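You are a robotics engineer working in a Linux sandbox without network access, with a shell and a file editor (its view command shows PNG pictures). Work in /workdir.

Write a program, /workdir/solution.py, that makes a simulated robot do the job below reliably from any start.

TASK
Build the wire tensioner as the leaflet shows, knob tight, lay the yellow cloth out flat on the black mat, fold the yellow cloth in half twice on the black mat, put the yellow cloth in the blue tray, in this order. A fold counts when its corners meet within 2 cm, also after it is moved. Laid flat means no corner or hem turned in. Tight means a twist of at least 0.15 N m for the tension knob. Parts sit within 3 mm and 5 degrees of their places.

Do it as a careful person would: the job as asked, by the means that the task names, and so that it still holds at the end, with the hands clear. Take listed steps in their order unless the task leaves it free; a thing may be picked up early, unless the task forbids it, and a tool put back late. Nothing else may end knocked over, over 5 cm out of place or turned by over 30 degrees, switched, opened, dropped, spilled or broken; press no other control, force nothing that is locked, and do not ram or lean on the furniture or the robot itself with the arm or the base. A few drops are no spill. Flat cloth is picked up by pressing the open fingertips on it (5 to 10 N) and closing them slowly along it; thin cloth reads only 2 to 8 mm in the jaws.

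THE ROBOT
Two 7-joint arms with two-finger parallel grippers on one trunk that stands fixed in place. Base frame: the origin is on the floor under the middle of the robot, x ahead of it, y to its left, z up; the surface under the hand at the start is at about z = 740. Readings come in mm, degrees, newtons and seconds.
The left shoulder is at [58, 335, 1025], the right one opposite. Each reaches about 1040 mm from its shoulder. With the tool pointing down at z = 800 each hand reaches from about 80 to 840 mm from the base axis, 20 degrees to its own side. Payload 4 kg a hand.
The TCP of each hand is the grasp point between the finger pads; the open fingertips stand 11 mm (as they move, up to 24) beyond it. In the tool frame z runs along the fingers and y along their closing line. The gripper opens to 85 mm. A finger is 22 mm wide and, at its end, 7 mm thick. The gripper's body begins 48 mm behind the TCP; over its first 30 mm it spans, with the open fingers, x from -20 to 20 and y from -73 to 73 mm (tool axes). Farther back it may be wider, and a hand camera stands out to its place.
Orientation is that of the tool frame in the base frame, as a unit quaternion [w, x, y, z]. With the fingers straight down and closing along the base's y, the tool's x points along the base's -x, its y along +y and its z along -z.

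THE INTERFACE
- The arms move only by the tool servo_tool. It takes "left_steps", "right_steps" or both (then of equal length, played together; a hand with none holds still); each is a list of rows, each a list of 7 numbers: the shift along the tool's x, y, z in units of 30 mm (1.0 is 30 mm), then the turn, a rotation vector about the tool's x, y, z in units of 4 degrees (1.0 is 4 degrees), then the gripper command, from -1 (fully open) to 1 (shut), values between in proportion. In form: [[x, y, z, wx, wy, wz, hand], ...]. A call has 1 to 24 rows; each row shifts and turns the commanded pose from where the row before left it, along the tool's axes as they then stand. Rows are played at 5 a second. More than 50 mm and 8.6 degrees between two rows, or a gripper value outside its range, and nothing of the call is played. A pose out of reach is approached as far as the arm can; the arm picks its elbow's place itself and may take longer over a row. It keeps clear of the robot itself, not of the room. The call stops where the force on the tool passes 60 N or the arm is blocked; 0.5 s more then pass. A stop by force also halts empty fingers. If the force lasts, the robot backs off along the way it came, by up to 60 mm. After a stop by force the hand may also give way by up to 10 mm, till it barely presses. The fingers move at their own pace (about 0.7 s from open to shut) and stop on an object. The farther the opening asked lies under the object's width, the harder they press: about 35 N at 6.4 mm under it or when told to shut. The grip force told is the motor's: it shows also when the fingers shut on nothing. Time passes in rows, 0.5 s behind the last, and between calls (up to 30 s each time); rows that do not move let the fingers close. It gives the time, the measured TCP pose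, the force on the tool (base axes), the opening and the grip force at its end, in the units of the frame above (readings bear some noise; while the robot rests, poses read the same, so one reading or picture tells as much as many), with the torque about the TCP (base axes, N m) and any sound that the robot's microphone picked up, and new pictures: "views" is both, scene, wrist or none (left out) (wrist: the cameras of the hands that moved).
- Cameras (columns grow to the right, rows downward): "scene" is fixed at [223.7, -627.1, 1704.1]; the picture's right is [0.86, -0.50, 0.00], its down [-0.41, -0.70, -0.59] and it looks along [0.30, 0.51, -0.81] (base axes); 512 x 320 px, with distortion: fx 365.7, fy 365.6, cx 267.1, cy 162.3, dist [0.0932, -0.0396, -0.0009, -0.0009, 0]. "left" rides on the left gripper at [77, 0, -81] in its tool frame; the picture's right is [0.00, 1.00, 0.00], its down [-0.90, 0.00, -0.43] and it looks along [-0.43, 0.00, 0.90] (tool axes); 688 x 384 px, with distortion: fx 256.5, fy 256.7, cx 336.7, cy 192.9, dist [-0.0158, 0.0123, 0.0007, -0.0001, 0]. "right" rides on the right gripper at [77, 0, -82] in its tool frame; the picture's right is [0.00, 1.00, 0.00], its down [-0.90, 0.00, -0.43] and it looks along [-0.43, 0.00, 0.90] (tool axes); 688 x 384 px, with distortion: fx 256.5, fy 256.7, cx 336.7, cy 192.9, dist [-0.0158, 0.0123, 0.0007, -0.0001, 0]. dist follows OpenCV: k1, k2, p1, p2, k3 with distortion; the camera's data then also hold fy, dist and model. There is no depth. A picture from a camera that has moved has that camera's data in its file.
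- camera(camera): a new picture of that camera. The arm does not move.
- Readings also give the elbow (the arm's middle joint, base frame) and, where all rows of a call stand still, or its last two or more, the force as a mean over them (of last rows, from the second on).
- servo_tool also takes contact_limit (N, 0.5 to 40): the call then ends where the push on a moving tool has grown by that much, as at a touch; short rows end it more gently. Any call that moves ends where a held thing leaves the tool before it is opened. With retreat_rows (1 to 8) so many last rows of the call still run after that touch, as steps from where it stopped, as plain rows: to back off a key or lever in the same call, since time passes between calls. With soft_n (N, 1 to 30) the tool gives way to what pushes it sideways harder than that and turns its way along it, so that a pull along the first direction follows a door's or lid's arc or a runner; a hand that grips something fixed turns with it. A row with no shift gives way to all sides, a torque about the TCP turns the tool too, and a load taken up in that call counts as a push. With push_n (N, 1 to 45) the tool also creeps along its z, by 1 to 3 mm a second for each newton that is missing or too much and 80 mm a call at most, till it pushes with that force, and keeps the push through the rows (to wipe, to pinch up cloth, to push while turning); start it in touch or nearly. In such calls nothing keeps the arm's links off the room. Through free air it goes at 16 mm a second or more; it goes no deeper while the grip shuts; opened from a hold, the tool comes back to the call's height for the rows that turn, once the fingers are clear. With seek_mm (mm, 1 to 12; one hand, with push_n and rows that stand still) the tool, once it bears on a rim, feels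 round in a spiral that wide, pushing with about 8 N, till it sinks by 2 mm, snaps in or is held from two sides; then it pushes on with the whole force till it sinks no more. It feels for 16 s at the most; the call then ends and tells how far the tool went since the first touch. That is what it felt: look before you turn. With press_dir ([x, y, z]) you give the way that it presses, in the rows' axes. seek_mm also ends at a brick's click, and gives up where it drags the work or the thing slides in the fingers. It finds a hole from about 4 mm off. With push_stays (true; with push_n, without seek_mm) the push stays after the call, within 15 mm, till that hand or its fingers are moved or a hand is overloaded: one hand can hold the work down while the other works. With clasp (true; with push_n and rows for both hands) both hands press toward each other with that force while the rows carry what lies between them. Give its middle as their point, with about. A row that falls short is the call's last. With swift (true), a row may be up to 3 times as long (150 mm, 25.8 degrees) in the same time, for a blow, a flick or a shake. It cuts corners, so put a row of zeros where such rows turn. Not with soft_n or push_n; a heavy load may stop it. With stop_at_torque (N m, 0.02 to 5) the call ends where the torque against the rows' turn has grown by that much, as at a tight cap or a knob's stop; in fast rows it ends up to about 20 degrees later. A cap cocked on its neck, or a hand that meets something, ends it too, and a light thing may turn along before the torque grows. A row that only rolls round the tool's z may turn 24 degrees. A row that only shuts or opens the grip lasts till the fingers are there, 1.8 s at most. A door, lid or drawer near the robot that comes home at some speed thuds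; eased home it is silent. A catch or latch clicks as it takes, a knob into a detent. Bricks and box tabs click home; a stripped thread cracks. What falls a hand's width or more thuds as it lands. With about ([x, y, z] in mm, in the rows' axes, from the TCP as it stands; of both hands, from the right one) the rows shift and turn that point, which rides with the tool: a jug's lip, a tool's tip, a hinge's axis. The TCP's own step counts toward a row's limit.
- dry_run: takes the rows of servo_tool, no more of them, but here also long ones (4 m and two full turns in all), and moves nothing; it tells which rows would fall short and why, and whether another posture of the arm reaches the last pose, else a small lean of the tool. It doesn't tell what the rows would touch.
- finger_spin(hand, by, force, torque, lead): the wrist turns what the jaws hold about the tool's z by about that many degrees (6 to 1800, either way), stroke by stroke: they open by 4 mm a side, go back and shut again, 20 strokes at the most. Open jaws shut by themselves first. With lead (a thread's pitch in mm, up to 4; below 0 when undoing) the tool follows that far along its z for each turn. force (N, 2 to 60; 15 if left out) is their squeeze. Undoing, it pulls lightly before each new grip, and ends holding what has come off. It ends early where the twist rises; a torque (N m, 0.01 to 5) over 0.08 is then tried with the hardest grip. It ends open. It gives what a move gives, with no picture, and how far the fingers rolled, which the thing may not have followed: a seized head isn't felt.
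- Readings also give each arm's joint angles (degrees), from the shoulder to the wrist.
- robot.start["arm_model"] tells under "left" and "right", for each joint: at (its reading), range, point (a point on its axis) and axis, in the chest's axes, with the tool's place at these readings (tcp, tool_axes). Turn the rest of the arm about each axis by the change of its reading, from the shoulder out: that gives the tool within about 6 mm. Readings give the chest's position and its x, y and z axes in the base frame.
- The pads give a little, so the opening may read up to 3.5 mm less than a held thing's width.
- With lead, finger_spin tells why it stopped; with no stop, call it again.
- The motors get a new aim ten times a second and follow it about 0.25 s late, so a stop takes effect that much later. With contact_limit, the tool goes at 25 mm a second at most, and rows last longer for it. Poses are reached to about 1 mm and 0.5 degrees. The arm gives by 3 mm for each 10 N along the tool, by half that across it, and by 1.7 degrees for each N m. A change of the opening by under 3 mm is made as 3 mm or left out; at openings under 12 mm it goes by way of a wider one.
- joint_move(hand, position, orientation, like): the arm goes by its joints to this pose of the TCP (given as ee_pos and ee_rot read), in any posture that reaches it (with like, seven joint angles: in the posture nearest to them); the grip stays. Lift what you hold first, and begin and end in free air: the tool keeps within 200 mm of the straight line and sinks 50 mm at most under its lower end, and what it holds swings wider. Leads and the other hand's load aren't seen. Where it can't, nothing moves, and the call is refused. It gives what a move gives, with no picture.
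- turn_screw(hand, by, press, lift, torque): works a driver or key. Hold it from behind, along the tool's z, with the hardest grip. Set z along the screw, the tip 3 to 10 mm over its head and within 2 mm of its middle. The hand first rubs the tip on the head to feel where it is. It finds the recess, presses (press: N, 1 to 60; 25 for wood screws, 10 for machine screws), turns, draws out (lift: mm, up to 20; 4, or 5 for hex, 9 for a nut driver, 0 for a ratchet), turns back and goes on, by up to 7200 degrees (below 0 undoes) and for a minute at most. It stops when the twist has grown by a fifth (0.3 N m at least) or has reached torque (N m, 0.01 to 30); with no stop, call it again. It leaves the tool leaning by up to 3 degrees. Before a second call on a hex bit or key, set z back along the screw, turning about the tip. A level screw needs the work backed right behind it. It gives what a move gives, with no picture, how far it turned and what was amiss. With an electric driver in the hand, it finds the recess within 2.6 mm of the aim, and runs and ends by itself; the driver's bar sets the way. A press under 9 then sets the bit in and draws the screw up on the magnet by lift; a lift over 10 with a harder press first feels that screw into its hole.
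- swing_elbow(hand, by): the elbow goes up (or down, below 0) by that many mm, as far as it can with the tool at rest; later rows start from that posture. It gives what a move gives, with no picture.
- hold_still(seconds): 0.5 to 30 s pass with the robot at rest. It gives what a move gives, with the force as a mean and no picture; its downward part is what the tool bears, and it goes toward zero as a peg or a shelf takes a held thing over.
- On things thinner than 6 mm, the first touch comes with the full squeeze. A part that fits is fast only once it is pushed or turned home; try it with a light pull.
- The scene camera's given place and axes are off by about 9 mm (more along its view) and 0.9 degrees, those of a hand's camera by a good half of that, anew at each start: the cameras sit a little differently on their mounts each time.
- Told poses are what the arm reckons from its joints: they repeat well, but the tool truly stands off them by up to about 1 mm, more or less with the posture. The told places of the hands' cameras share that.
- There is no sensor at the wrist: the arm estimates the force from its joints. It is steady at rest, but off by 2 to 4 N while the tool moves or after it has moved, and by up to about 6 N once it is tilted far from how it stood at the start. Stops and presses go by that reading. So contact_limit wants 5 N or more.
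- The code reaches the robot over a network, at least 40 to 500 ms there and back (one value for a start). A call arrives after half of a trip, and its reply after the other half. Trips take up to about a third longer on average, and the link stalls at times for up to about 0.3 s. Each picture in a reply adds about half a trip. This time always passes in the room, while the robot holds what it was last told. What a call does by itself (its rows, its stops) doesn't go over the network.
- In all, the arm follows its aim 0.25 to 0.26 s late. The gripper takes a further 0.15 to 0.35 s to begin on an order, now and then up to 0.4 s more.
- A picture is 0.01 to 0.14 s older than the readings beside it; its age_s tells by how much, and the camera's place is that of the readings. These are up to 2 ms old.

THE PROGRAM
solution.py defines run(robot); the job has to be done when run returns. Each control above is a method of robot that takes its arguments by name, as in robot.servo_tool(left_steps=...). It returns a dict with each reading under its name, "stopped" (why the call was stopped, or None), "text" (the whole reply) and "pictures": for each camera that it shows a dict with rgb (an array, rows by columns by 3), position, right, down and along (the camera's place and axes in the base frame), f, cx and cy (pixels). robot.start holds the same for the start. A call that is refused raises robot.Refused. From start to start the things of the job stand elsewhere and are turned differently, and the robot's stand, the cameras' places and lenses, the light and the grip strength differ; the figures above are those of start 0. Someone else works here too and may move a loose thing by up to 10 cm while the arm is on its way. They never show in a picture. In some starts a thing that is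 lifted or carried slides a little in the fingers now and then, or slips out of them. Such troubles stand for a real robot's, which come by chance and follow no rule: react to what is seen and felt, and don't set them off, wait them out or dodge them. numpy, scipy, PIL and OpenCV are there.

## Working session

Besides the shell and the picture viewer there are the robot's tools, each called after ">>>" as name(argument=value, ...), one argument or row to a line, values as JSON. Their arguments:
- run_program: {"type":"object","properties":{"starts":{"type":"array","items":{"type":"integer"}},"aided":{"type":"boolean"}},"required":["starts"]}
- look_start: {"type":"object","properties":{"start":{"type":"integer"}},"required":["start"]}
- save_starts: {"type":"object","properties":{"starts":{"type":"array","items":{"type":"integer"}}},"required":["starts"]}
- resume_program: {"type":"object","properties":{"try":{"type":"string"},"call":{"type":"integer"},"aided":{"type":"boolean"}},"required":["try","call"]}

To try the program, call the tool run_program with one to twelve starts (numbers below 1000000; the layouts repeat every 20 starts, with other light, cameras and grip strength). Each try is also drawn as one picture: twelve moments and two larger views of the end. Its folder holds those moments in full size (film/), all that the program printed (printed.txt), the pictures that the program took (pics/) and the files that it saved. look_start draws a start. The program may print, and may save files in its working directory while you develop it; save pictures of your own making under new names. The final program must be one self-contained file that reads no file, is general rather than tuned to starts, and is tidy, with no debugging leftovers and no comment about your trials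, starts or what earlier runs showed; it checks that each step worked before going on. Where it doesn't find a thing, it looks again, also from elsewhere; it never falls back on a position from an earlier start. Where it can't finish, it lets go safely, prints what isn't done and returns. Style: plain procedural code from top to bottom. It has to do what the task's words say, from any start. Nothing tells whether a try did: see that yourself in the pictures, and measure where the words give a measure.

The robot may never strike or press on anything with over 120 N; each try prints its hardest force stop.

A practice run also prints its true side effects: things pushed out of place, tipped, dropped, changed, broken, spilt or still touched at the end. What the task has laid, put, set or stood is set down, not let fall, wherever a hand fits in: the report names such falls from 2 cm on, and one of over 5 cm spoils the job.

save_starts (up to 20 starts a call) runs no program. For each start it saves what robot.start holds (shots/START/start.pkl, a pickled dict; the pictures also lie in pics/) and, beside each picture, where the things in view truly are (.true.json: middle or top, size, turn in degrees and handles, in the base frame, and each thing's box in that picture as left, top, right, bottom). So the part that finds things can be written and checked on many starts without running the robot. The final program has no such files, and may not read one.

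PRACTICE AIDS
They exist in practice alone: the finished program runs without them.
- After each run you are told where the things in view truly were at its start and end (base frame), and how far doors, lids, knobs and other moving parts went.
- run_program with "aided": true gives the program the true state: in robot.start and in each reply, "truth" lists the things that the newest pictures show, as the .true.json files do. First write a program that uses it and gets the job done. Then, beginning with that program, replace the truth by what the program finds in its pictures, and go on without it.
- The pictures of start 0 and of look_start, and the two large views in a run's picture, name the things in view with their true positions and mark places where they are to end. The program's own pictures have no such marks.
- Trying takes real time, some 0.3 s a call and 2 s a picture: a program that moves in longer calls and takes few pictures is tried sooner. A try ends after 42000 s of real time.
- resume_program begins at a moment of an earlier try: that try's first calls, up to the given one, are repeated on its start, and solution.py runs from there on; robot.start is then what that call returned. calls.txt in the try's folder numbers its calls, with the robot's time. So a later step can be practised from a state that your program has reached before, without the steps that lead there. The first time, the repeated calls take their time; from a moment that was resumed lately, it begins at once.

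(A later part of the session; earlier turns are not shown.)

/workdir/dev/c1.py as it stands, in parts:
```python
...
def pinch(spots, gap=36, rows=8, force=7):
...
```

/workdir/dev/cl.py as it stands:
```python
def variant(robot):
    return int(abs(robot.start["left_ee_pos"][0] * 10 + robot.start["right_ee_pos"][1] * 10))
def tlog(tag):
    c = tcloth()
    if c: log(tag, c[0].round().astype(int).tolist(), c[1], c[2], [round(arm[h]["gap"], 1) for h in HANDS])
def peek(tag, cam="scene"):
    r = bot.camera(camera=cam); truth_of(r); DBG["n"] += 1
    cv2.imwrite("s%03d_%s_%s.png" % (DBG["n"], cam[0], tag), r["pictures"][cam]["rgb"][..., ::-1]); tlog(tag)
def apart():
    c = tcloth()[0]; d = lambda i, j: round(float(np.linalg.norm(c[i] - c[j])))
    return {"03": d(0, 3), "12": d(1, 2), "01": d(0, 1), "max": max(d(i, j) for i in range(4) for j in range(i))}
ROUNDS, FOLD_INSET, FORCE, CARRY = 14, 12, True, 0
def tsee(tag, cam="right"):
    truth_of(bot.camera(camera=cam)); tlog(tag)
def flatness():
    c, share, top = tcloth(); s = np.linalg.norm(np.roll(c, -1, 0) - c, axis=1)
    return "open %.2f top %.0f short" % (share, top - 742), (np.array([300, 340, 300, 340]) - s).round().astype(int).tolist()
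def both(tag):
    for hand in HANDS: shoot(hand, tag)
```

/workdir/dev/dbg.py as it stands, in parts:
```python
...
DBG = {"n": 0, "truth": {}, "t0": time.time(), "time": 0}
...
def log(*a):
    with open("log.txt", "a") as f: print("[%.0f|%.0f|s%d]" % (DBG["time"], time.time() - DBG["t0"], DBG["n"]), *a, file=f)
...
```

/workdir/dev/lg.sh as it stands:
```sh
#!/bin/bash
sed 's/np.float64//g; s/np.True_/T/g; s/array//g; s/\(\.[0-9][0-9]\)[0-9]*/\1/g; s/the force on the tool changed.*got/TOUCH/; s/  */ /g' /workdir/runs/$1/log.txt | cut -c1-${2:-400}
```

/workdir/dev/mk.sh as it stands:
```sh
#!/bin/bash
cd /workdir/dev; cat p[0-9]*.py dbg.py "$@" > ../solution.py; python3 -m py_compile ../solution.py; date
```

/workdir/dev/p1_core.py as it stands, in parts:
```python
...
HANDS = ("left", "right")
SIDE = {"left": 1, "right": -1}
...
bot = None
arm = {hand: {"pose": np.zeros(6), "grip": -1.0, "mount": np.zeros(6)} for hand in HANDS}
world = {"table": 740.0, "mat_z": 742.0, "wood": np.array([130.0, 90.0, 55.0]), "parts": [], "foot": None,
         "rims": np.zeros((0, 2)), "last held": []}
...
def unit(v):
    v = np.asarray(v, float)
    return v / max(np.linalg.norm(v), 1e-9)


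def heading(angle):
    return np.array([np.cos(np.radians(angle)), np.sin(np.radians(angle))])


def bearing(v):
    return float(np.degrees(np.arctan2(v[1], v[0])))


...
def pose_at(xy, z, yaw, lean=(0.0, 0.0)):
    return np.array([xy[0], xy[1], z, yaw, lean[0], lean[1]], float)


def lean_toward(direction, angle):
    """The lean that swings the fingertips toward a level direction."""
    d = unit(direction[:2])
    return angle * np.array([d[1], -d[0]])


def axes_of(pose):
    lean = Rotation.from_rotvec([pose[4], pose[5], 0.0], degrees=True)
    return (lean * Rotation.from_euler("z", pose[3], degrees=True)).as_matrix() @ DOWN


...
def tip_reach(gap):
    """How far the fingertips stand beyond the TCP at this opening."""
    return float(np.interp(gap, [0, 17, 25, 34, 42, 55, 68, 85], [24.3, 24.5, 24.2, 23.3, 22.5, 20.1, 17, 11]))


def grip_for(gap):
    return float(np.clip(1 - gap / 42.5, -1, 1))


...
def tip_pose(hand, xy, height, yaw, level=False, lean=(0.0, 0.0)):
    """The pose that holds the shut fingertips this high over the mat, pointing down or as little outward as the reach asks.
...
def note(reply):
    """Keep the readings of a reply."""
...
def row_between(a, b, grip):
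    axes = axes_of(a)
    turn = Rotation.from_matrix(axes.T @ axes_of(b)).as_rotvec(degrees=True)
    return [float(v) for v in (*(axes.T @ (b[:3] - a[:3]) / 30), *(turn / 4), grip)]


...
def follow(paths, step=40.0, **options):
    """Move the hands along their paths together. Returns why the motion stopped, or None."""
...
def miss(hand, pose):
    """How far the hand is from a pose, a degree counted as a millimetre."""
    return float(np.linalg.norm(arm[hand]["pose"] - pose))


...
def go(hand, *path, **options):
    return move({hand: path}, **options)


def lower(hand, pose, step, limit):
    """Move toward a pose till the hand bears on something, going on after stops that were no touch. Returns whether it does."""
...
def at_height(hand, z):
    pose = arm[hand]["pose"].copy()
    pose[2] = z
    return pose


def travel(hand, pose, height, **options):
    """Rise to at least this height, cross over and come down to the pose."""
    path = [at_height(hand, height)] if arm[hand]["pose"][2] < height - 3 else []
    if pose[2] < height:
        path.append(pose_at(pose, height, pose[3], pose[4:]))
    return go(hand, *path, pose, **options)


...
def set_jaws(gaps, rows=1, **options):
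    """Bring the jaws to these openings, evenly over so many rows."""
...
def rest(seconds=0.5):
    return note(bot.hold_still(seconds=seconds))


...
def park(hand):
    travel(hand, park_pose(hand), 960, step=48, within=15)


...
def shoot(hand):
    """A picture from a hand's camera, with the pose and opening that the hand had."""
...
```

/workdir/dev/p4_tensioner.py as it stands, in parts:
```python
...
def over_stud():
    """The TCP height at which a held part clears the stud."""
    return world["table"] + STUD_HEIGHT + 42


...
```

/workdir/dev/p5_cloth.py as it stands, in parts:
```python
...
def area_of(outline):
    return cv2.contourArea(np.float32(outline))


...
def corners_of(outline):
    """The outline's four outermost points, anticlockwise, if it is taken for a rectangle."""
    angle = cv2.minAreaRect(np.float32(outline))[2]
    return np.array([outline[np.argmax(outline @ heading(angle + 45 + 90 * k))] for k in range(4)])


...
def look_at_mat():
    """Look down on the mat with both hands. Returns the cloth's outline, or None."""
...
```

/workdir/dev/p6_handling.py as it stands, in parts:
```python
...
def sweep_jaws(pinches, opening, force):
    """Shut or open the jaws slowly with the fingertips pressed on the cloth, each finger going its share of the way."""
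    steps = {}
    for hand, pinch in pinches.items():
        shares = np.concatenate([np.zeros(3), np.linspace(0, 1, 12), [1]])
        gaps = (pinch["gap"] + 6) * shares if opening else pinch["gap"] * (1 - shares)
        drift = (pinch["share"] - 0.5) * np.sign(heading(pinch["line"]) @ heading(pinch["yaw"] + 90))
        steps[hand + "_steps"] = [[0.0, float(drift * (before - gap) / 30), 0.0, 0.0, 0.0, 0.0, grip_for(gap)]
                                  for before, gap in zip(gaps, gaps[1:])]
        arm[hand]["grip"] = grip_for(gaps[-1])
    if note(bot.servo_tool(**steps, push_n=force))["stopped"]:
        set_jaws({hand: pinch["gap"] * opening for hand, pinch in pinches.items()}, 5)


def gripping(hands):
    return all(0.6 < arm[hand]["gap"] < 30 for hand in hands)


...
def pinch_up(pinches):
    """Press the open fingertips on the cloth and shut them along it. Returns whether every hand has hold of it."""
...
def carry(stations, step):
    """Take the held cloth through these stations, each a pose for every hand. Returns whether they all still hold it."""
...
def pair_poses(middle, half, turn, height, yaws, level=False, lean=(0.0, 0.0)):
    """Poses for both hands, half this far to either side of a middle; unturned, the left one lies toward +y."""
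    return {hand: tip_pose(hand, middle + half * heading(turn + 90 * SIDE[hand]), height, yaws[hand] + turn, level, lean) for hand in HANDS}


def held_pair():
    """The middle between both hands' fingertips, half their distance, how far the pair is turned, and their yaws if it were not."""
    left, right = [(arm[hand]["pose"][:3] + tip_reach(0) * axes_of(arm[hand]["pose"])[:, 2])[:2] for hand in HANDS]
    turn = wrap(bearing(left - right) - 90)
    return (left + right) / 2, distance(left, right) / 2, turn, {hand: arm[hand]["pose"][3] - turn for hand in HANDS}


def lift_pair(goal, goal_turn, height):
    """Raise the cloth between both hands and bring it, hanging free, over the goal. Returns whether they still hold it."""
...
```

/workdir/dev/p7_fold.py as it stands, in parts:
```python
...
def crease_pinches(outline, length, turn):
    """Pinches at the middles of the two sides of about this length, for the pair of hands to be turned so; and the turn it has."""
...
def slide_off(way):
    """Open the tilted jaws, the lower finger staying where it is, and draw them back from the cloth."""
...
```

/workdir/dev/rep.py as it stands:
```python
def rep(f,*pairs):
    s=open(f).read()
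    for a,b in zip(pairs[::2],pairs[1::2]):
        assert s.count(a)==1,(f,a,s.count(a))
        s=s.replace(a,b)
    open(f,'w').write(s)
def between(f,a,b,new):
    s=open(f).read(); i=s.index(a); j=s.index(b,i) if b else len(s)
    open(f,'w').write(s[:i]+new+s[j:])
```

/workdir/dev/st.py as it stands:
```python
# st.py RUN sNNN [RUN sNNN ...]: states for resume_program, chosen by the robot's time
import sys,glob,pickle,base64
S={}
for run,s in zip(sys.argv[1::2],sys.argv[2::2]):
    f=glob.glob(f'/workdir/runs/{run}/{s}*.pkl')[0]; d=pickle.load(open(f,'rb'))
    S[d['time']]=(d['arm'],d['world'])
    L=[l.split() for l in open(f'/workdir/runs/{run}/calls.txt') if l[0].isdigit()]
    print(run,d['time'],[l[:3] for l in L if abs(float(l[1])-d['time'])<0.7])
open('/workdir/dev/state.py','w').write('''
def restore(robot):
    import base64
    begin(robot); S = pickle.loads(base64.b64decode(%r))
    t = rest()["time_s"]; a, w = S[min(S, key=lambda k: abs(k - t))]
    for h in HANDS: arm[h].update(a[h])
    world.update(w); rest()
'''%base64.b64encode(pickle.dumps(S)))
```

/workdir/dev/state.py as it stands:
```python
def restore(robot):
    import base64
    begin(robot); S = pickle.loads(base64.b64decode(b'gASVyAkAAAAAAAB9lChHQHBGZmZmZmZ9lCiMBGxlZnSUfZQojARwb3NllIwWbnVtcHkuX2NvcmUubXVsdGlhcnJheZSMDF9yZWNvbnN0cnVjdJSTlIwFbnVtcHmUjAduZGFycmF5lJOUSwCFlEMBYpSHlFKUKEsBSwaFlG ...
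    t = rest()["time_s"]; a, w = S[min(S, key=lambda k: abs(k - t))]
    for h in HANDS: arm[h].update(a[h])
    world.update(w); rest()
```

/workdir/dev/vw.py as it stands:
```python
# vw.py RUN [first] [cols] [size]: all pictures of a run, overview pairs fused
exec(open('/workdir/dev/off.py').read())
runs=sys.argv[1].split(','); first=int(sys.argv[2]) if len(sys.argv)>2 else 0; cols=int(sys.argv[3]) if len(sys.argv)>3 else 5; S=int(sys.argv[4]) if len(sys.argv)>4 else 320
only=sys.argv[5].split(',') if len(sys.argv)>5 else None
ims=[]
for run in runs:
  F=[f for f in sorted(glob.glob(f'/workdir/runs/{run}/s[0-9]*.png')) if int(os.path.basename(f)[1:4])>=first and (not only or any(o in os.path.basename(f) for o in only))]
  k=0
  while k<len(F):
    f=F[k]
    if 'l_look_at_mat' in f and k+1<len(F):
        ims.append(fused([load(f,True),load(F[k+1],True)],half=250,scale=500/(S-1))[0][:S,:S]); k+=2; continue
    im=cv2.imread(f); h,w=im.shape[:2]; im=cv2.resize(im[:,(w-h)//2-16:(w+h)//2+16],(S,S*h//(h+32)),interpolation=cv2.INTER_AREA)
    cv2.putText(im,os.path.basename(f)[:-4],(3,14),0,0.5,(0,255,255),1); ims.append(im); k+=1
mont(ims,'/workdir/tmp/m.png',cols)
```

View /workdir/tmp/m.png

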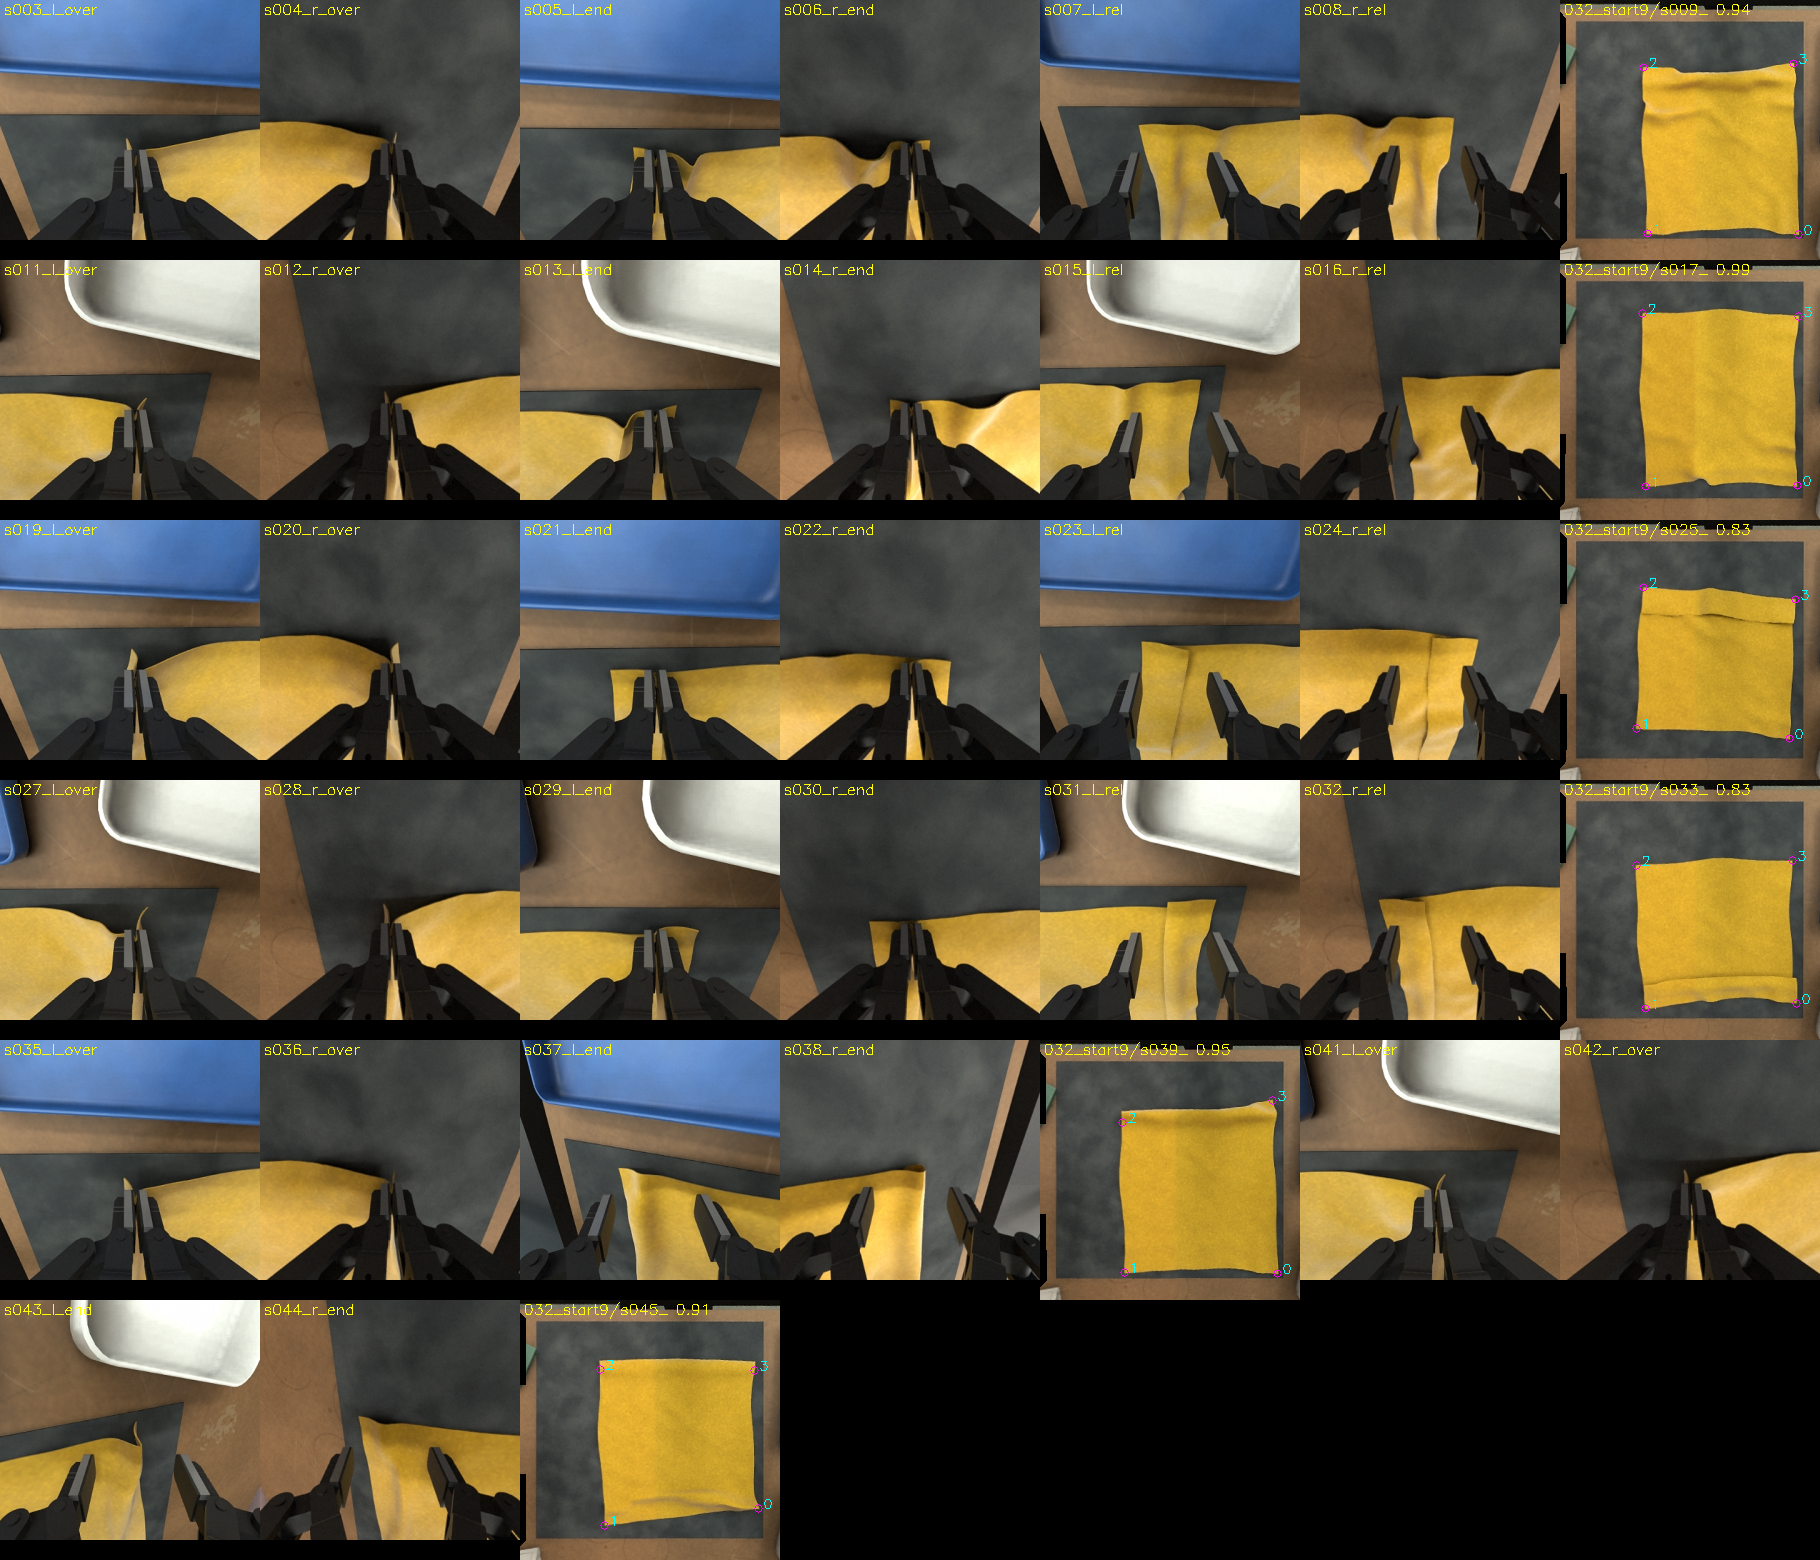

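```bash
cd /workdir/dev
python3 - <<'E'
from rep import *
between('p6_handling.py','def carry(','def let_go','''def carry(stations, step):
    """Take the held cloth through these stations, each a pose for every hand. Returns whether they all still hold it."""
    hands = list(stations[0])
    for _ in range(4):
        if not follow({hand: [poses[hand] for poses in stations] for hand in hands}, step) or not gripping(hands):
            break
        stations = stations[np.argmin([miss(hands[0], poses[hands[0]]) for poses in stations]):]
    if max(miss(h, stations[-1][h]) for h in hands) > 12: log("short", [(stations[-1][h].round(), arm[h]["pose"].round()) for h in hands], DBG["reply"]["text"].split("time_s")[0][:200])
    return gripping(hands)


''')
E
cat > c14.py <<'E'
def fold2(outline, gap, force, side, S, release):
    global PINCH_FORCE, SIDE_INSET, PINCH_GAP
    PINCH_FORCE, SIDE_INSET, PINCH_GAP = force, side, gap
    pinches, present = crease_pinches(outline, 300, 0); way = heading(180); end = np.array([455., -20])
    for hand in HANDS: pinches[hand].update(yaw=270 * SIDE[hand] + present, gap=gap, at=pinches[hand]["at"] + (gap - 48) / 2 * heading(pinches[hand]["line"]))
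    pinch_up(pinches); both("pinch"); tlog("pinch")
    _, half, _, yaws = held_pair(); L = 150 - (34 if gap > 60 else 17)
    lift_pair(end - (L + 90) * way, 0, L + 25); both("hang"); tlog("hang")
    def to(S): return carry([pair_poses(end + s * way, half - 1, 0, h, yaws, h < 50, lean_toward(way, -t)) for s, h, t in S], 15)
    to([(-L - 35, L - 12, S[0][2] / 2)] + S[:1]); both("lay"); tlog("lay")
    if release == "loose": set_jaws({h: 16 for h in HANDS}); tsee("loose")
    to(S[1:]); both("end"); tlog("end")
    slide_off(way); tsee("rel")
def run(robot):
    restore(robot); P = robot.start.get("pictures", {})
    outline = look_at_mat()
    if "left" in P: fold2(outline, 72, 6, 14, [(-60, 55, 50), (-25, 25, 50), (0, 14, 50)], "")
    elif "right" in P: fold2(outline, 72, 6, 14, [(-60, 55, 40), (-25, 25, 40), (0, 8, 40)], "loose")
    else: fold2(outline, 46, 5, 12, [(-60, 45, 50), (-30, 20, 50), (0, 14, 50)], "")
    look_at_mat(); tlog("FOLDED"); log("apart", apart())
E
python3 st.py 026_start9 s013;./mk.sh cl.py state.py c14.py
```

```text
026_start9 313.6 [['151', '313.6', 's'], ['152', '313.6', 's'], ['153', '313.8', 's']]
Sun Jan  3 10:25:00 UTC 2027
```

>>> resume_program(
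  try="026_start9",
  call=152,
  aided=true,
)

```text
start 9: the program ran to its end; ended at 364 s after 28 calls; force stops 0; side effects: none; picture: runs/033_start9/film.png
truly, at the start (base frame, mm): tensioner foot middle [307.0, -328.0, 793.0], turned -114.0 degrees; pressure disc middle [574.0, -379.0, 744.0], turned -83.0 degrees; felt pad middle [567.0, -441.0, 745.0], turned 128.0 degrees; felt pad middle [344.0, -442.0, 745.0], turned 28.0 degrees; pressure disc middle [482.0, -363.0, 744.0], turned -120.0 degrees; buffer sleeve middle [570.0, -521.0, 751.0], turned -25.0 degrees; thrust collar middle [432.0, -520.0, 744.0], turned 115.0 degrees; tension knob middle [344.0, -547.0, 748.0], turned 75.0 degrees; yellow cloth middle [635.0, 286.0, 760.0], its own corners [[691.0, 345.0, 781.0], [583.0, 381.0, 745.0], [553.0, 231.0, 776.0], [666.0, 198.0, 745.0]], 24% lying open; black mat top [445.0, -50.0, 742.0], turned -90.0 degrees; tray top [368.0, 315.0, 744.0], turned -93.0 degrees; blue tray middle [368.0, 315.0, 752.0], turned -93.0 degrees; white tub middle [634.0, 287.0, 760.0], turned -102.0 degrees
truly, at the end (base frame, mm): tensioner foot middle [307.0, -328.0, 793.0], turned -114.0 degrees; pressure disc middle [574.0, -379.0, 744.0], turned -83.0 degrees; felt pad middle [567.0, -441.0, 745.0], turned 128.0 degrees; felt pad middle [344.0, -442.0, 745.0], turned 28.0 degrees; pressure disc middle [482.0, -363.0, 744.0], turned -120.0 degrees; buffer sleeve middle [570.0, -521.0, 751.0], turned -25.0 degrees; thrust collar middle [432.0, -520.0, 744.0], turned 115.0 degrees; tension knob middle [344.0, -547.0, 748.0], turned 75.0 degrees; yellow cloth middle [517.0, -16.0, 747.0], its own corners [[576.0, -115.0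, 743.0], [572.0, -101.0, 743.0], [596.0, -82.0, 743.0], [597.0, -88.0, 744.0]], 28% lying open; black mat top [445.0, -50.0, 742.0], turned -90.0 degrees; tray top [368.0, 315.0, 744.0], turned -93.0 degrees; blue tray middle [368.0, 315.0, 752.0], turned -93.0 degrees; white tub middle [634.0, 287.0, 760.0], turned -102.0 degrees
```

>>> resume_program(
  try="026_start9",
  call=151,
  aided=true,
)

```text
start 9: the program ran to its end; ended at 366 s after 33 calls; force stops 0; side effects: none; picture: runs/034_start9/film.png
truly, at the start (base frame, mm): tensioner foot middle [307.0, -328.0, 793.0], turned -114.0 degrees; pressure disc middle [574.0, -379.0, 744.0], turned -83.0 degrees; felt pad middle [567.0, -441.0, 745.0], turned 128.0 degrees; felt pad middle [344.0, -442.0, 745.0], turned 28.0 degrees; pressure disc middle [482.0, -363.0, 744.0], turned -120.0 degrees; buffer sleeve middle [570.0, -521.0, 751.0], turned -25.0 degrees; thrust collar middle [432.0, -520.0, 744.0], turned 115.0 degrees; tension knob middle [344.0, -547.0, 748.0], turned 75.0 degrees; yellow cloth middle [635.0, 286.0, 760.0], its own corners [[691.0, 345.0, 781.0], [583.0, 381.0, 745.0], [553.0, 231.0, 776.0], [666.0, 198.0, 745.0]], 24% lying open; black mat top [445.0, -50.0, 742.0], turned -90.0 degrees; tray top [368.0, 315.0, 744.0], turned -93.0 degrees; blue tray middle [368.0, 315.0, 752.0], turned -93.0 degrees; white tub middle [634.0, 287.0, 760.0], turned -102.0 degrees
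truly, at the end (base frame, mm): tensioner foot middle [307.0, -328.0, 793.0], turned -114.0 degrees; pressure disc middle [574.0, -379.0, 744.0], turned -83.0 degrees; felt pad middle [567.0, -441.0, 745.0], turned 128.0 degrees; felt pad middle [344.0, -442.0, 745.0], turned 28.0 degrees; pressure disc middle [482.0, -363.0, 744.0], turned -120.0 degrees; buffer sleeve middle [570.0, -521.0, 751.0], turned -25.0 degrees; thrust collar middle [432.0, -520.0, 744.0], turned 115.0 degrees; tension knob middle [344.0, -547.0, 748.0], turned 75.0 degrees; yellow cloth middle [549.0, 8.0, 754.0], its own corners [[583.0, -125.0, 745.0], [590.0, -101.0, 743.0], [530.0, 43.0, 743.0], [667.0, 65.0, 749.0]], 34% lying open; black mat top [445.0, -50.0, 742.0], turned -90.0 degrees; tray top [368.0, 315.0, 744.0], turned -93.0 degrees; blue tray middle [368.0, 315.0, 752.0], turned -93.0 degrees; white tub middle [634.0, 287.0, 760.0], turned -102.0 degrees
```

```bash
cd /workdir/dev; for r in 033 034; do ./lg.sh ${r}_start9 | sed 's/^\[[^]]*\]//'; done; python3 vw.py 033_start9,034_start9 3 9 210
```

```text
 pinched [('left', 3.6, ([486., 12., 770., 273., -0., -0.])), ('right', 7.9, ([ 496., -123., 769., -267., 0., -0.]))]
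 pinch [[611, -140, 744], [388, -143, 745], [384, -139, 743], [617, -124, 743]] 0.38 775.0 [3.6, 7.9]
 hang [[642, -104, 766], [638, -93, 764], [635, -79, 748], [640, -80, 748]] 0.08 907.0 [3.1, 3.6]
 lay [[609, -107, 743], [595, -95, 744], [622, -73, 743], [626, -78, 744]] 0.23 822.0 [3.1, 3.6]
 short [(([436., 46., 778., 269., -0., -50.]), ([462., 47., 789., 268., 0., -50.])), (([ 436., -86., 778., -271., -0., -50.]), ([ 449., -86., 784., -272., 0., -50.]))] 
 end [[576, -115, 743], [572, -101, 743], [596, -82, 743], [596, -88, 744]] 0.25 792.0 [3.1, 3.6]
 rel [[576, -115, 743], [572, -101, 743], [596, -82, 743], [597, -88, 744]] 0.25 797.0 [26.4, 25.6]
 FOLDED [[576, -115, 743], [572, -101, 743], [596, -82, 743], [597, -88, 744]] 0.28 770.0 [85.2, 85.2]
 apart {'03': 34, '12': 31, '01': 15, 'max': 39}
 pinched [('left', 6.5, ([488., 15., 768., 273., -0., -0.])), ('right', 2.4, ([ 495., -125., 769., -267., 0., -0.]))]
 pinch [[626, -144, 744], [367, -139, 744], [357, -130, 743], [634, -129, 743]] 0.44 788.0 [6.5, 2.4]
 hang [[663, -112, 769], [666, -93, 763], [562, 69, 743], [734, -41, 741]] 0.21 912.0 [1.9, 2.4]
 lay [[619, -120, 746], [624, -93, 743], [540, 45, 743], [712, 53, 745]] 0.31 807.0 [1.9, 2.4]
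 !! stopped in row 6 (left hand): the arm was blocked (arm near the robot's body); the commanded pose is now the measured one
 short [(([436., 49., 778., 270., -0., -50.]), ([457., 50., 783., 270., -0., -50.])), (([ 436., -89., 778., -270., -0., -50.]), ([ 446., -89., 780., -270., -0., -50.]))] 
 end [[584, -124, 745], [590, -100, 743], [530, 43, 743], [667, 65, 748]] 0.33 792.0 [1.9, 2.4]
 rel [[583, -125, 745], [590, -101, 743], [530, 43, 743], [667, 65, 748]] 0.33 791.0 [25.9, 26.4]
 FOLDED [[583, -125, 745], [590, -101, 743], [530, 43, 743], [667, 65, 749]] 0.34 791.0 [85.2, 84.8]
 apart {'03': 208, '12': 156, '01': 25, 'max': 208}
```

View /workdir/tmp/m.png

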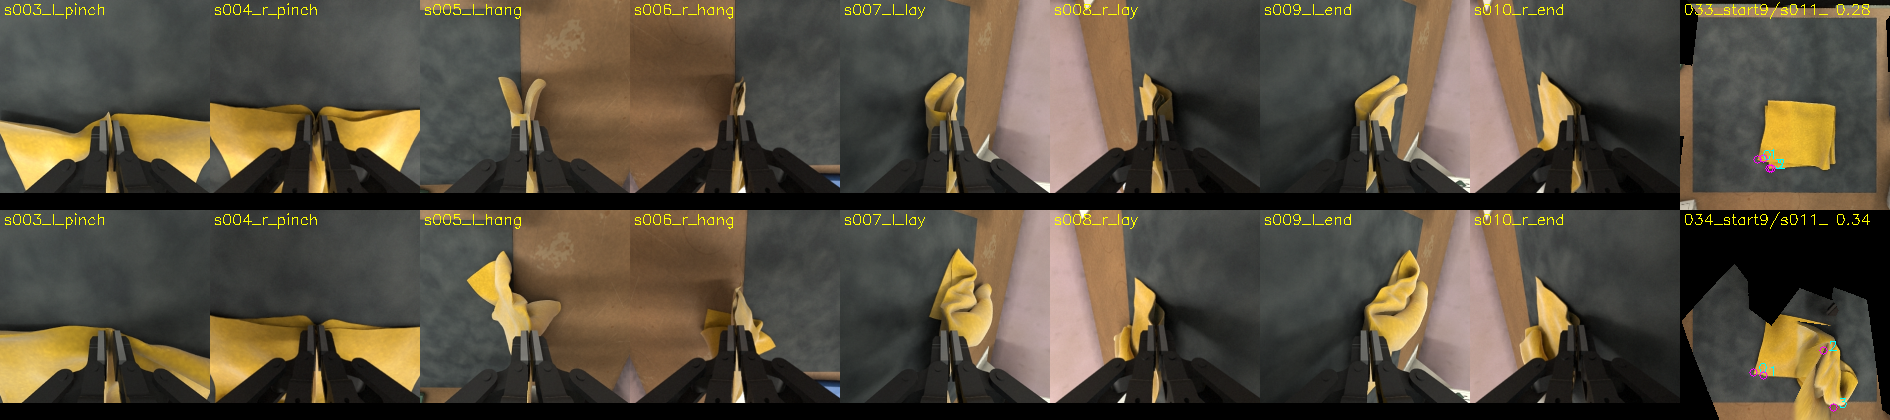

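```bash
cd /workdir/dev; python3 - <<'E'
from rep import *
rep('p6_handling.py','''gaps = (pinch["gap"] + 6) * shares if opening else pinch["gap"] * (1 - shares)''','''ends = (pinch.get("shut", 0), pinch["gap"] + 6) if opening else (pinch["gap"], pinch.get("shut", 0))
        gaps = ends[0] + (ends[1] - ends[0]) * shares''')
rep('c14.py','def fold2(outline, gap, force, side, S, release):','def fold2(outline, gap, force, side, S, release, shut=0, wait=0):','gap=gap, at=pinches[hand]["at"] + (gap - 48) / 2 * heading(pinches[hand]["line"]))','gap=gap, shut=shut, at=pinches[hand]["at"] + (gap - 48) / 2 * heading(pinches[hand]["line"])); log(pinches[hand])',
'both("pinch"); tlog("pinch")','''both("pinch"); tlog("pinch")
    if wait: rest(wait); tsee("waited")''')
between('c14.py','    if "left" in P','    look_at_mat(); tlog','''    S = [(-60, 50, 30), (-25, 20, 30), (0, 8, 30)]
    if "left" in P: fold2(outline, 72, 10, 14, S, "", 6)
    elif "right" in P: fold2(outline, 72, 18, 14, S, "", 0, 3)
    else: fold2(outline, 72, 18, 14, S, "", 6)
''')
E
./mk.sh cl.py state.py c14.py
```

```text
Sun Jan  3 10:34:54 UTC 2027
```

>>> resume_program(
  try="026_start9",
  call=152,
  aided=true,
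)

```text
start 9: the program ran to its end; ended at 358 s after 27 calls; force stops 0; side effects: none; picture: runs/035_start9/film.png
truly, at the start (base frame, mm): tensioner foot middle [307.0, -328.0, 793.0], turned -114.0 degrees; pressure disc middle [574.0, -379.0, 744.0], turned -83.0 degrees; felt pad middle [567.0, -441.0, 745.0], turned 128.0 degrees; felt pad middle [344.0, -442.0, 745.0], turned 28.0 degrees; pressure disc middle [482.0, -363.0, 744.0], turned -120.0 degrees; buffer sleeve middle [570.0, -521.0, 751.0], turned -25.0 degrees; thrust collar middle [432.0, -520.0, 744.0], turned 115.0 degrees; tension knob middle [344.0, -547.0, 748.0], turned 75.0 degrees; yellow cloth middle [635.0, 286.0, 760.0], its own corners [[691.0, 345.0, 781.0], [583.0, 381.0, 745.0], [553.0, 231.0, 776.0], [666.0, 198.0, 745.0]], 24% lying open; black mat top [445.0, -50.0, 742.0], turned -90.0 degrees; tray top [368.0, 315.0, 744.0], turned -93.0 degrees; blue tray middle [368.0, 315.0, 752.0], turned -93.0 degrees; white tub middle [634.0, 287.0, 760.0], turned -102.0 degrees
truly, at the end (base frame, mm): tensioner foot middle [307.0, -328.0, 793.0], turned -114.0 degrees; pressure disc middle [574.0, -379.0, 744.0], turned -83.0 degrees; felt pad middle [567.0, -441.0, 745.0], turned 128.0 degrees; felt pad middle [344.0, -442.0, 745.0], turned 28.0 degrees; pressure disc middle [482.0, -363.0, 744.0], turned -120.0 degrees; buffer sleeve middle [570.0, -521.0, 751.0], turned -25.0 degrees; thrust collar middle [432.0, -520.0, 744.0], turned 115.0 degrees; tension knob middle [344.0, -547.0, 748.0], turned 75.0 degrees; yellow cloth middle [535.0, 17.0, 755.0], its own corners [[617.0, -55.0, 743.0], [605.0, -9.0, 743.0], [600.0, 11.0, 743.0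], [603.0, -12.0, 743.0]], 23% lying open; black mat top [445.0, -50.0, 742.0], turned -90.0 degrees; tray top [368.0, 315.0, 744.0], turned -93.0 degrees; blue tray middle [368.0, 315.0, 752.0], turned -93.0 degrees; white tub middle [634.0, 287.0, 760.0], turned -102.0 degrees
```

>>> resume_program(
  try="026_start9",
  call=153,
  aided=true,
)

```text
start 9: the program ran to its end; ended at 364 s after 28 calls; force stops 0; side effects: none; picture: runs/036_start9/film.png
truly, at the start (base frame, mm): tensioner foot middle [307.0, -328.0, 793.0], turned -114.0 degrees; pressure disc middle [574.0, -379.0, 744.0], turned -83.0 degrees; felt pad middle [567.0, -441.0, 745.0], turned 128.0 degrees; felt pad middle [344.0, -442.0, 745.0], turned 28.0 degrees; pressure disc middle [482.0, -363.0, 744.0], turned -120.0 degrees; buffer sleeve middle [570.0, -521.0, 751.0], turned -25.0 degrees; thrust collar middle [432.0, -520.0, 744.0], turned 115.0 degrees; tension knob middle [344.0, -547.0, 748.0], turned 75.0 degrees; yellow cloth middle [635.0, 286.0, 760.0], its own corners [[691.0, 345.0, 781.0], [583.0, 381.0, 745.0], [553.0, 231.0, 776.0], [666.0, 198.0, 745.0]], 24% lying open; black mat top [445.0, -50.0, 742.0], turned -90.0 degrees; tray top [368.0, 315.0, 744.0], turned -93.0 degrees; blue tray middle [368.0, 315.0, 752.0], turned -93.0 degrees; white tub middle [634.0, 287.0, 760.0], turned -102.0 degrees
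truly, at the end (base frame, mm): tensioner foot middle [307.0, -328.0, 793.0], turned -114.0 degrees; pressure disc middle [574.0, -379.0, 744.0], turned -83.0 degrees; felt pad middle [567.0, -441.0, 745.0], turned 128.0 degrees; felt pad middle [344.0, -442.0, 745.0], turned 28.0 degrees; pressure disc middle [482.0, -363.0, 744.0], turned -120.0 degrees; buffer sleeve middle [570.0, -521.0, 751.0], turned -25.0 degrees; thrust collar middle [432.0, -520.0, 744.0], turned 115.0 degrees; tension knob middle [344.0, -547.0, 748.0], turned 75.0 degrees; yellow cloth middle [507.0, -21.0, 749.0], its own corners [[589.0, -97.0, 744.0], [559.0, -107.0, 743.0], [578.0, -100.0, 743.0], [591.0, -81.0, 743.0]], 27% lying open; black mat top [445.0, -50.0, 742.0], turned -90.0 degrees; tray top [368.0, 315.0, 744.0], turned -93.0 degrees; blue tray middle [368.0, 315.0, 752.0], turned -93.0 degrees; white tub middle [634.0, 287.0, 760.0], turned -102.0 degrees
```

```bash
cd /workdir/dev; for r in 035 036; do ./lg.sh ${r}_start9 | sed 's/^\[[^]]*\]//'; done; python3 vw.py 035_start9,036_start9 3 9 210
```

```text
 {'at': ([487.9, 14.2]), 'line': 2.97, 'gap': 72, 'share': 0.5, 'yaw': 272.97, 'shut': 6}
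 {'at': ([ 495.1, -124.4]), 'line': 2.97, 'gap': 72, 'share': 0.5, 'yaw': -267.02, 'shut': 6}
 pinched [('left', 9.6, ([489., 11., 768., 273., -1., -1.])), ('right', 7.9, ([ 496., -122., 769., -267., 0., -1.]))]
 pinch [[612, -145, 744], [393, -147, 745], [388, -143, 743], [617, -130, 743]] 0.41 773.0 [9.6, 7.9]
 !! stopped in row 10 (right hand): the held thing left the tool; the commanded pose is now the measured one
 hang [[614, -51, 743], [615, -1, 745], [612, 15, 743], [609, -15, 743]] 0.13 902.0 [5.2, 6.8]
 lay [[617, -54, 743], [601, 9, 743], [605, 15, 743], [605, -16, 743]] 0.19 813.0 [5.2, 6.8]
 end [[614, -53, 743], [604, -9, 743], [600, 11, 743], [603, -12, 743]] 0.23 779.0 [5.5, 6.8]
 rel [[617, -55, 743], [605, -9, 743], [600, 11, 743], [603, -12, 743]] 0.23 779.0 [26.4, 25.6]
 FOLDED [[617, -55, 743], [605, -9, 743], [600, 11, 743], [603, -12, 743]] 0.23 779.0 [85.2, 85.2]
 apart {'03': 45, '12': 21, '01': 48, 'max': 68}
 {'at': ([488.2, 14.5]), 'line': 2.84, 'gap': 72, 'share': 0.5, 'yaw': 272.84, 'shut': 0}
 {'at': ([ 495.1, -124.4]), 'line': 2.84, 'gap': 72, 'share': 0.5, 'yaw': -267.15, 'shut': 0}
 pinched [('left', 8.4, ([491., 12., 768., 273., -0., -0.])), ('right', 4.0, ([ 497., -122., 768., -267., 1., -1.]))]
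 pinch [[616, -141, 744], [397, -146, 743], [395, -142, 743], [619, -127, 743]] 0.39 772.0 [8.4, 4.0]
 waited [[616, -141, 744], [397, -146, 743], [395, -142, 743], [619, -127, 743]] 0.39 772.0 [8.4, 4.0]
 short [(([661., 46., 907., 270., 0., 0.]), ([660., 48., 895., 270., 0., 0.])), (([ 661., -86., 907., -270., 0., 0.]), ([ 660., -87., 893., -270., -0., 0.]))] 
 hang [[668, -99, 744], [651, -105, 763], [664, -106, 753], [658, -81, 741]] 0.11 901.0 [3.1, 4.0]
 lay [[627, -101, 743], [582, -111, 743], [609, -104, 743], [630, -85, 743]] 0.22 822.0 [3.1, 4.0]
 end [[586, -97, 745], [555, -108, 743], [575, -100, 743], [588, -81, 743]] 0.25 781.0 [3.6, 4.0]
 rel [[589, -97, 744], [559, -107, 743], [578, -100, 743], [591, -81, 743]] 0.27 778.0 [25.6, 25.9]
 FOLDED [[589, -97, 744], [559, -107, 743], [578, -100, 743], [591, -81, 743]] 0.27 778.0 [85.2, 85.2]
 apart {'03': 16, '12': 20, '01': 32, 'max': 41}
```

View /workdir/tmp/m.png

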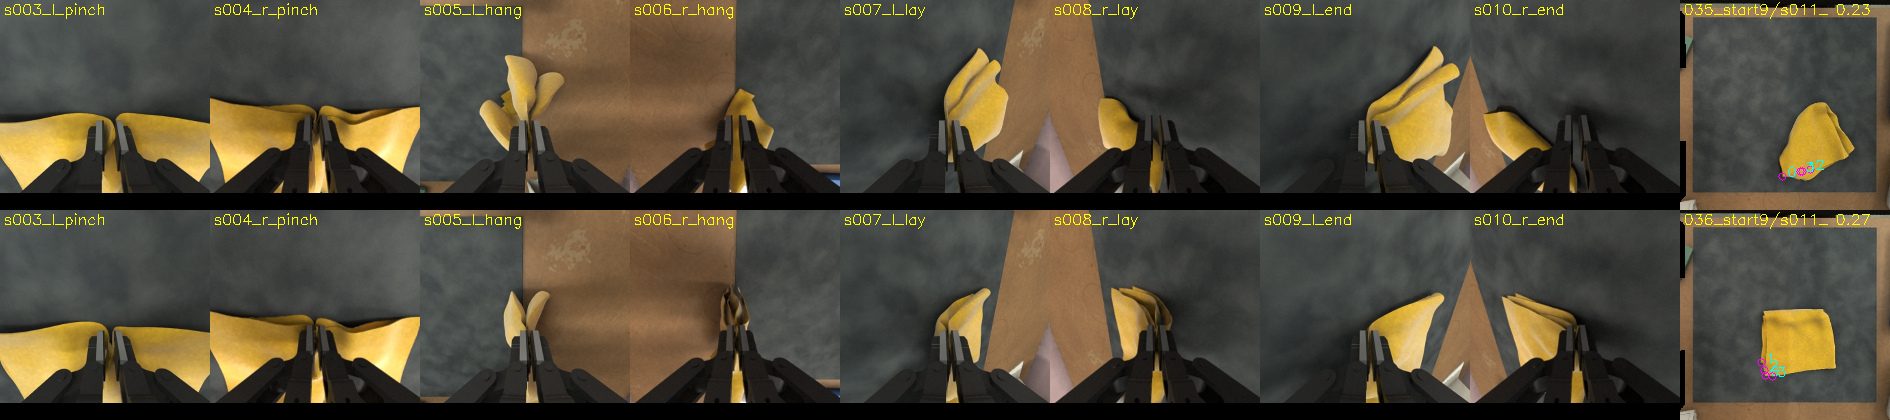

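```bash
cd /workdir/dev
python3 - <<'E'
from rep import *
rep('p6_handling.py','''ends = (pinch.get("shut", 0), pinch["gap"] + 6) if opening else (pinch["gap"], pinch.get("shut", 0))
        gaps = ends[0] + (ends[1] - ends[0]) * shares''','''gaps = (pinch["gap"] + 6) * shares if opening else pinch["gap"] * (1 - shares)''')
E
cat > c15.py <<'E'
def fold1(outline, tilt, x_end):
    pinches, present = crease_pinches(outline, 340, 0); way = heading(180); end = np.array([x_end, world["mat"]["middle"][1] + 5])
    for hand in HANDS: pinches[hand].update(yaw=270 * SIDE[hand] + present)
    pinch_up(pinches)
    _, half, _, yaws = held_pair(); L = 153
    lift_pair(end - (L + 110) * way, 0, L + 18); tsee("hang", "scene")
    S = [(-L - 30, L - 12, tilt / 2), (-65, 45, tilt), (-30, 16, tilt), (0, 5, tilt)]
    carry([pair_poses(end + s * way, half - 1, 0, h, yaws, h < 50, lean_toward(way, -t)) for s, h, t in S], 22); tsee("end")
    slide_off(way); tsee("rel")
    outline = look_at_mat(); tlog("FOLDED"); log("apart", apart())
    return outline
def finger_pose(tip, gap, yaw, lean, toward):
    """The pose with the inner edge of the fingertip that lies toward this side at this place."""
    pose = pose_at(tip, tip[2], yaw, lean); axes = axes_of(pose)
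    pose[:3] -= tip_reach(gap) * axes[:, 2] + gap / 2 * axes[:, 1] * np.sign(axes[:2, 1] @ toward)
    return pose
def jaw_path(hand, poses, gaps, **options):
    track = [arm[hand]["pose"], *poses]
    arm[hand]["grip"] = grip_for(gaps[-1])
    return note(bot.servo_tool(**{hand + "_steps": [row_between(a, b, grip_for(g)) for a, b, g in zip(track, track[1:], gaps)]}, **options))["stopped"]
def take_crease(hand, at, inward, yaw, depth=22, gap=44):
    """Set one fingertip on the cloth and sweep its folded edge up against it with the other."""
    z = world["mat_z"]; lean = lean_toward(inward, 4); spot = at + depth * inward
    arm[hand]["grip"] = grip_for(gap)
    travel(hand, finger_pose([*spot, z + 40], gap, yaw, lean, inward), over_stud(), step=48)
    lower(hand, finger_pose([*spot, z + 2], gap, yaw, lean, inward), 5, 8); shoot(hand, "down")
    sweep_jaws({hand: {"gap": gap, "share": 1.0, "line": bearing(inward), "yaw": yaw}}, False, 7); shoot(hand, "crease"); tlog("crease")
def fold2(outline, H=100, along=85, tilt=45):
    corners = corners_of(outline); k = np.argmax([(corners[k] + corners[(k + 1) % 4])[1] for k in range(4)])
    free, beam = corners[k], corners[(k + 1) % 4]; beam2, free2 = corners[(k + 2) % 4], corners[(k + 3) % 4]
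    u = unit(free - beam); v = heading(bearing(u) - 90); turn = bearing(u); z = world["mat_z"]; log(corners, u, v)
    park("left")
    take_crease("right", beam + 12 * v, u, -270 + turn)
    top = beam + 12 * v + 50 * u + 12 * v
    carry([{"right": tip_pose("right", top, H, -270 + turn, lean=lean_toward(u, 20))}], 12); shoot("right", "raised"); tlog("raised")
    gap = 60; lean = lean_toward(v, tilt); yaw = 180 + turn; spot = free - (153 - along - 15) * u
    arm["left"]["grip"] = grip_for(gap)
    log(travel("left", finger_pose([*(spot - 35 * v), z + 8], gap, yaw, lean, -v), over_stud(), step=40), arm["left"]["pose"]); both("before"); tlog("before")
    log(go("left", finger_pose([*(spot + 35 * v), z + 8], gap, yaw, lean, -v), step=8), arm["left"]["pose"]); both("under"); tlog("under")
    gaps = np.linspace(gap, 0, 9)[1:].tolist() + [0, 0]
    jaw_path("left", [finger_pose([*(spot + 35 * v), z + 8 + 0.1 * (gap - g)], g, yaw, lean, -v) for g in gaps], gaps); both("shut"); tlog("shut")
    set_jaws({"right": 30}); go("right", at_height("right", arm["right"]["pose"][2] + 60)); park("right"); shoot("left", "free"); tlog("free")
    goal = free2 - (free - spot) @ u * u - 25 * v
    S = [(-210, 70, 35), (-140, 105, 15), (-70, 85, 0), (-15, 40, -10)]
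    carry([{"left": tip_pose("left", goal + s * v, h, yaw, lean=lean_toward(v, t))} for s, h, t in S], 15); shoot("left", "over"); tlog("over")
    carry([{"left": tip_pose("left", goal, 9, yaw, lean=lean_toward(v, -10))}], 10); shoot("left", "end"); tlog("end")
    gaps = [10, 20, 30, 40, 40]
    jaw_path("left", [finger_pose([*goal, z + 12], g, yaw, lean_toward(v, -10), -v) for g in gaps], gaps); shoot("left", "open")
    go("left", finger_pose([*(goal + 20 * v), z + 25], 40, yaw, lean_toward(v, -10), -v), finger_pose([*(goal + 25 * v), z + 70], 40, yaw, lean_toward(v, -10), -v), step=10); shoot("left", "rel"); tlog("rel")
    outline = look_at_mat(); tlog("FOLDED"); log("apart", apart())
def run(robot):
    restore(robot)
    outline = look_at_mat()
    if area_of(outline) > 80000: outline = fold1(outline, 25, 400)
    fold2(outline)
E
python3 st.py 025_start9 s033;./mk.sh cl.py state.py c15.py
```

```text
025_start9 260.4 [['118', '260.4', 's'], ['119', '260.5', 's'], ['120', '260.6', 's']]
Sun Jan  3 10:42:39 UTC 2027
```

>>> resume_program(
  try="025_start9",
  call=120,
  aided=true,
)

```text
start 9: the program ran to its end; ended at 359 s after 57 calls; force stops 0; side effects: none; picture: runs/037_start9/film.png
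truly, at the start (base frame, mm): tensioner foot middle [307.0, -328.0, 793.0], turned -114.0 degrees; pressure disc middle [574.0, -379.0, 744.0], turned -83.0 degrees; felt pad middle [567.0, -441.0, 745.0], turned 128.0 degrees; felt pad middle [344.0, -442.0, 745.0], turned 28.0 degrees; pressure disc middle [482.0, -363.0, 744.0], turned -120.0 degrees; buffer sleeve middle [570.0, -521.0, 751.0], turned -25.0 degrees; thrust collar middle [432.0, -520.0, 744.0], turned 115.0 degrees; tension knob middle [344.0, -547.0, 748.0], turned 75.0 degrees; yellow cloth middle [635.0, 286.0, 760.0], its own corners [[691.0, 345.0, 781.0], [583.0, 381.0, 745.0], [553.0, 231.0, 776.0], [666.0, 198.0, 745.0]], 24% lying open; black mat top [445.0, -50.0, 742.0], turned -90.0 degrees; tray top [368.0, 315.0, 744.0], turned -93.0 degrees; blue tray middle [368.0, 315.0, 752.0], turned -93.0 degrees; white tub middle [634.0, 287.0, 760.0], turned -102.0 degrees
truly, at the end (base frame, mm): tensioner foot middle [307.0, -328.0, 793.0], turned -114.0 degrees; pressure disc middle [574.0, -379.0, 744.0], turned -83.0 degrees; felt pad middle [567.0, -441.0, 745.0], turned 128.0 degrees; felt pad middle [344.0, -442.0, 745.0], turned 28.0 degrees; pressure disc middle [482.0, -363.0, 744.0], turned -120.0 degrees; buffer sleeve middle [570.0, -521.0, 751.0], turned -25.0 degrees; thrust collar middle [432.0, -520.0, 744.0], turned 115.0 degrees; tension knob middle [344.0, -547.0, 748.0], turned 75.0 degrees; yellow cloth middle [469.0, -130.0, 752.0], its own corners [[537.0, -191.0, 762.0], [547.0, -160.0, 746.0], [545.0, -172.0, 743.0], [515.0, -191.0, 757.0]], 27% lying open; black mat top [445.0, -50.0, 742.0], turned -90.0 degrees; tray top [368.0, 315.0, 744.0], turned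 -93.0 degrees; blue tray middle [368.0, 315.0, 752.0], turned -93.0 degrees; white tub middle [634.0, 287.0, 760.0], turned -102.0 degrees
```

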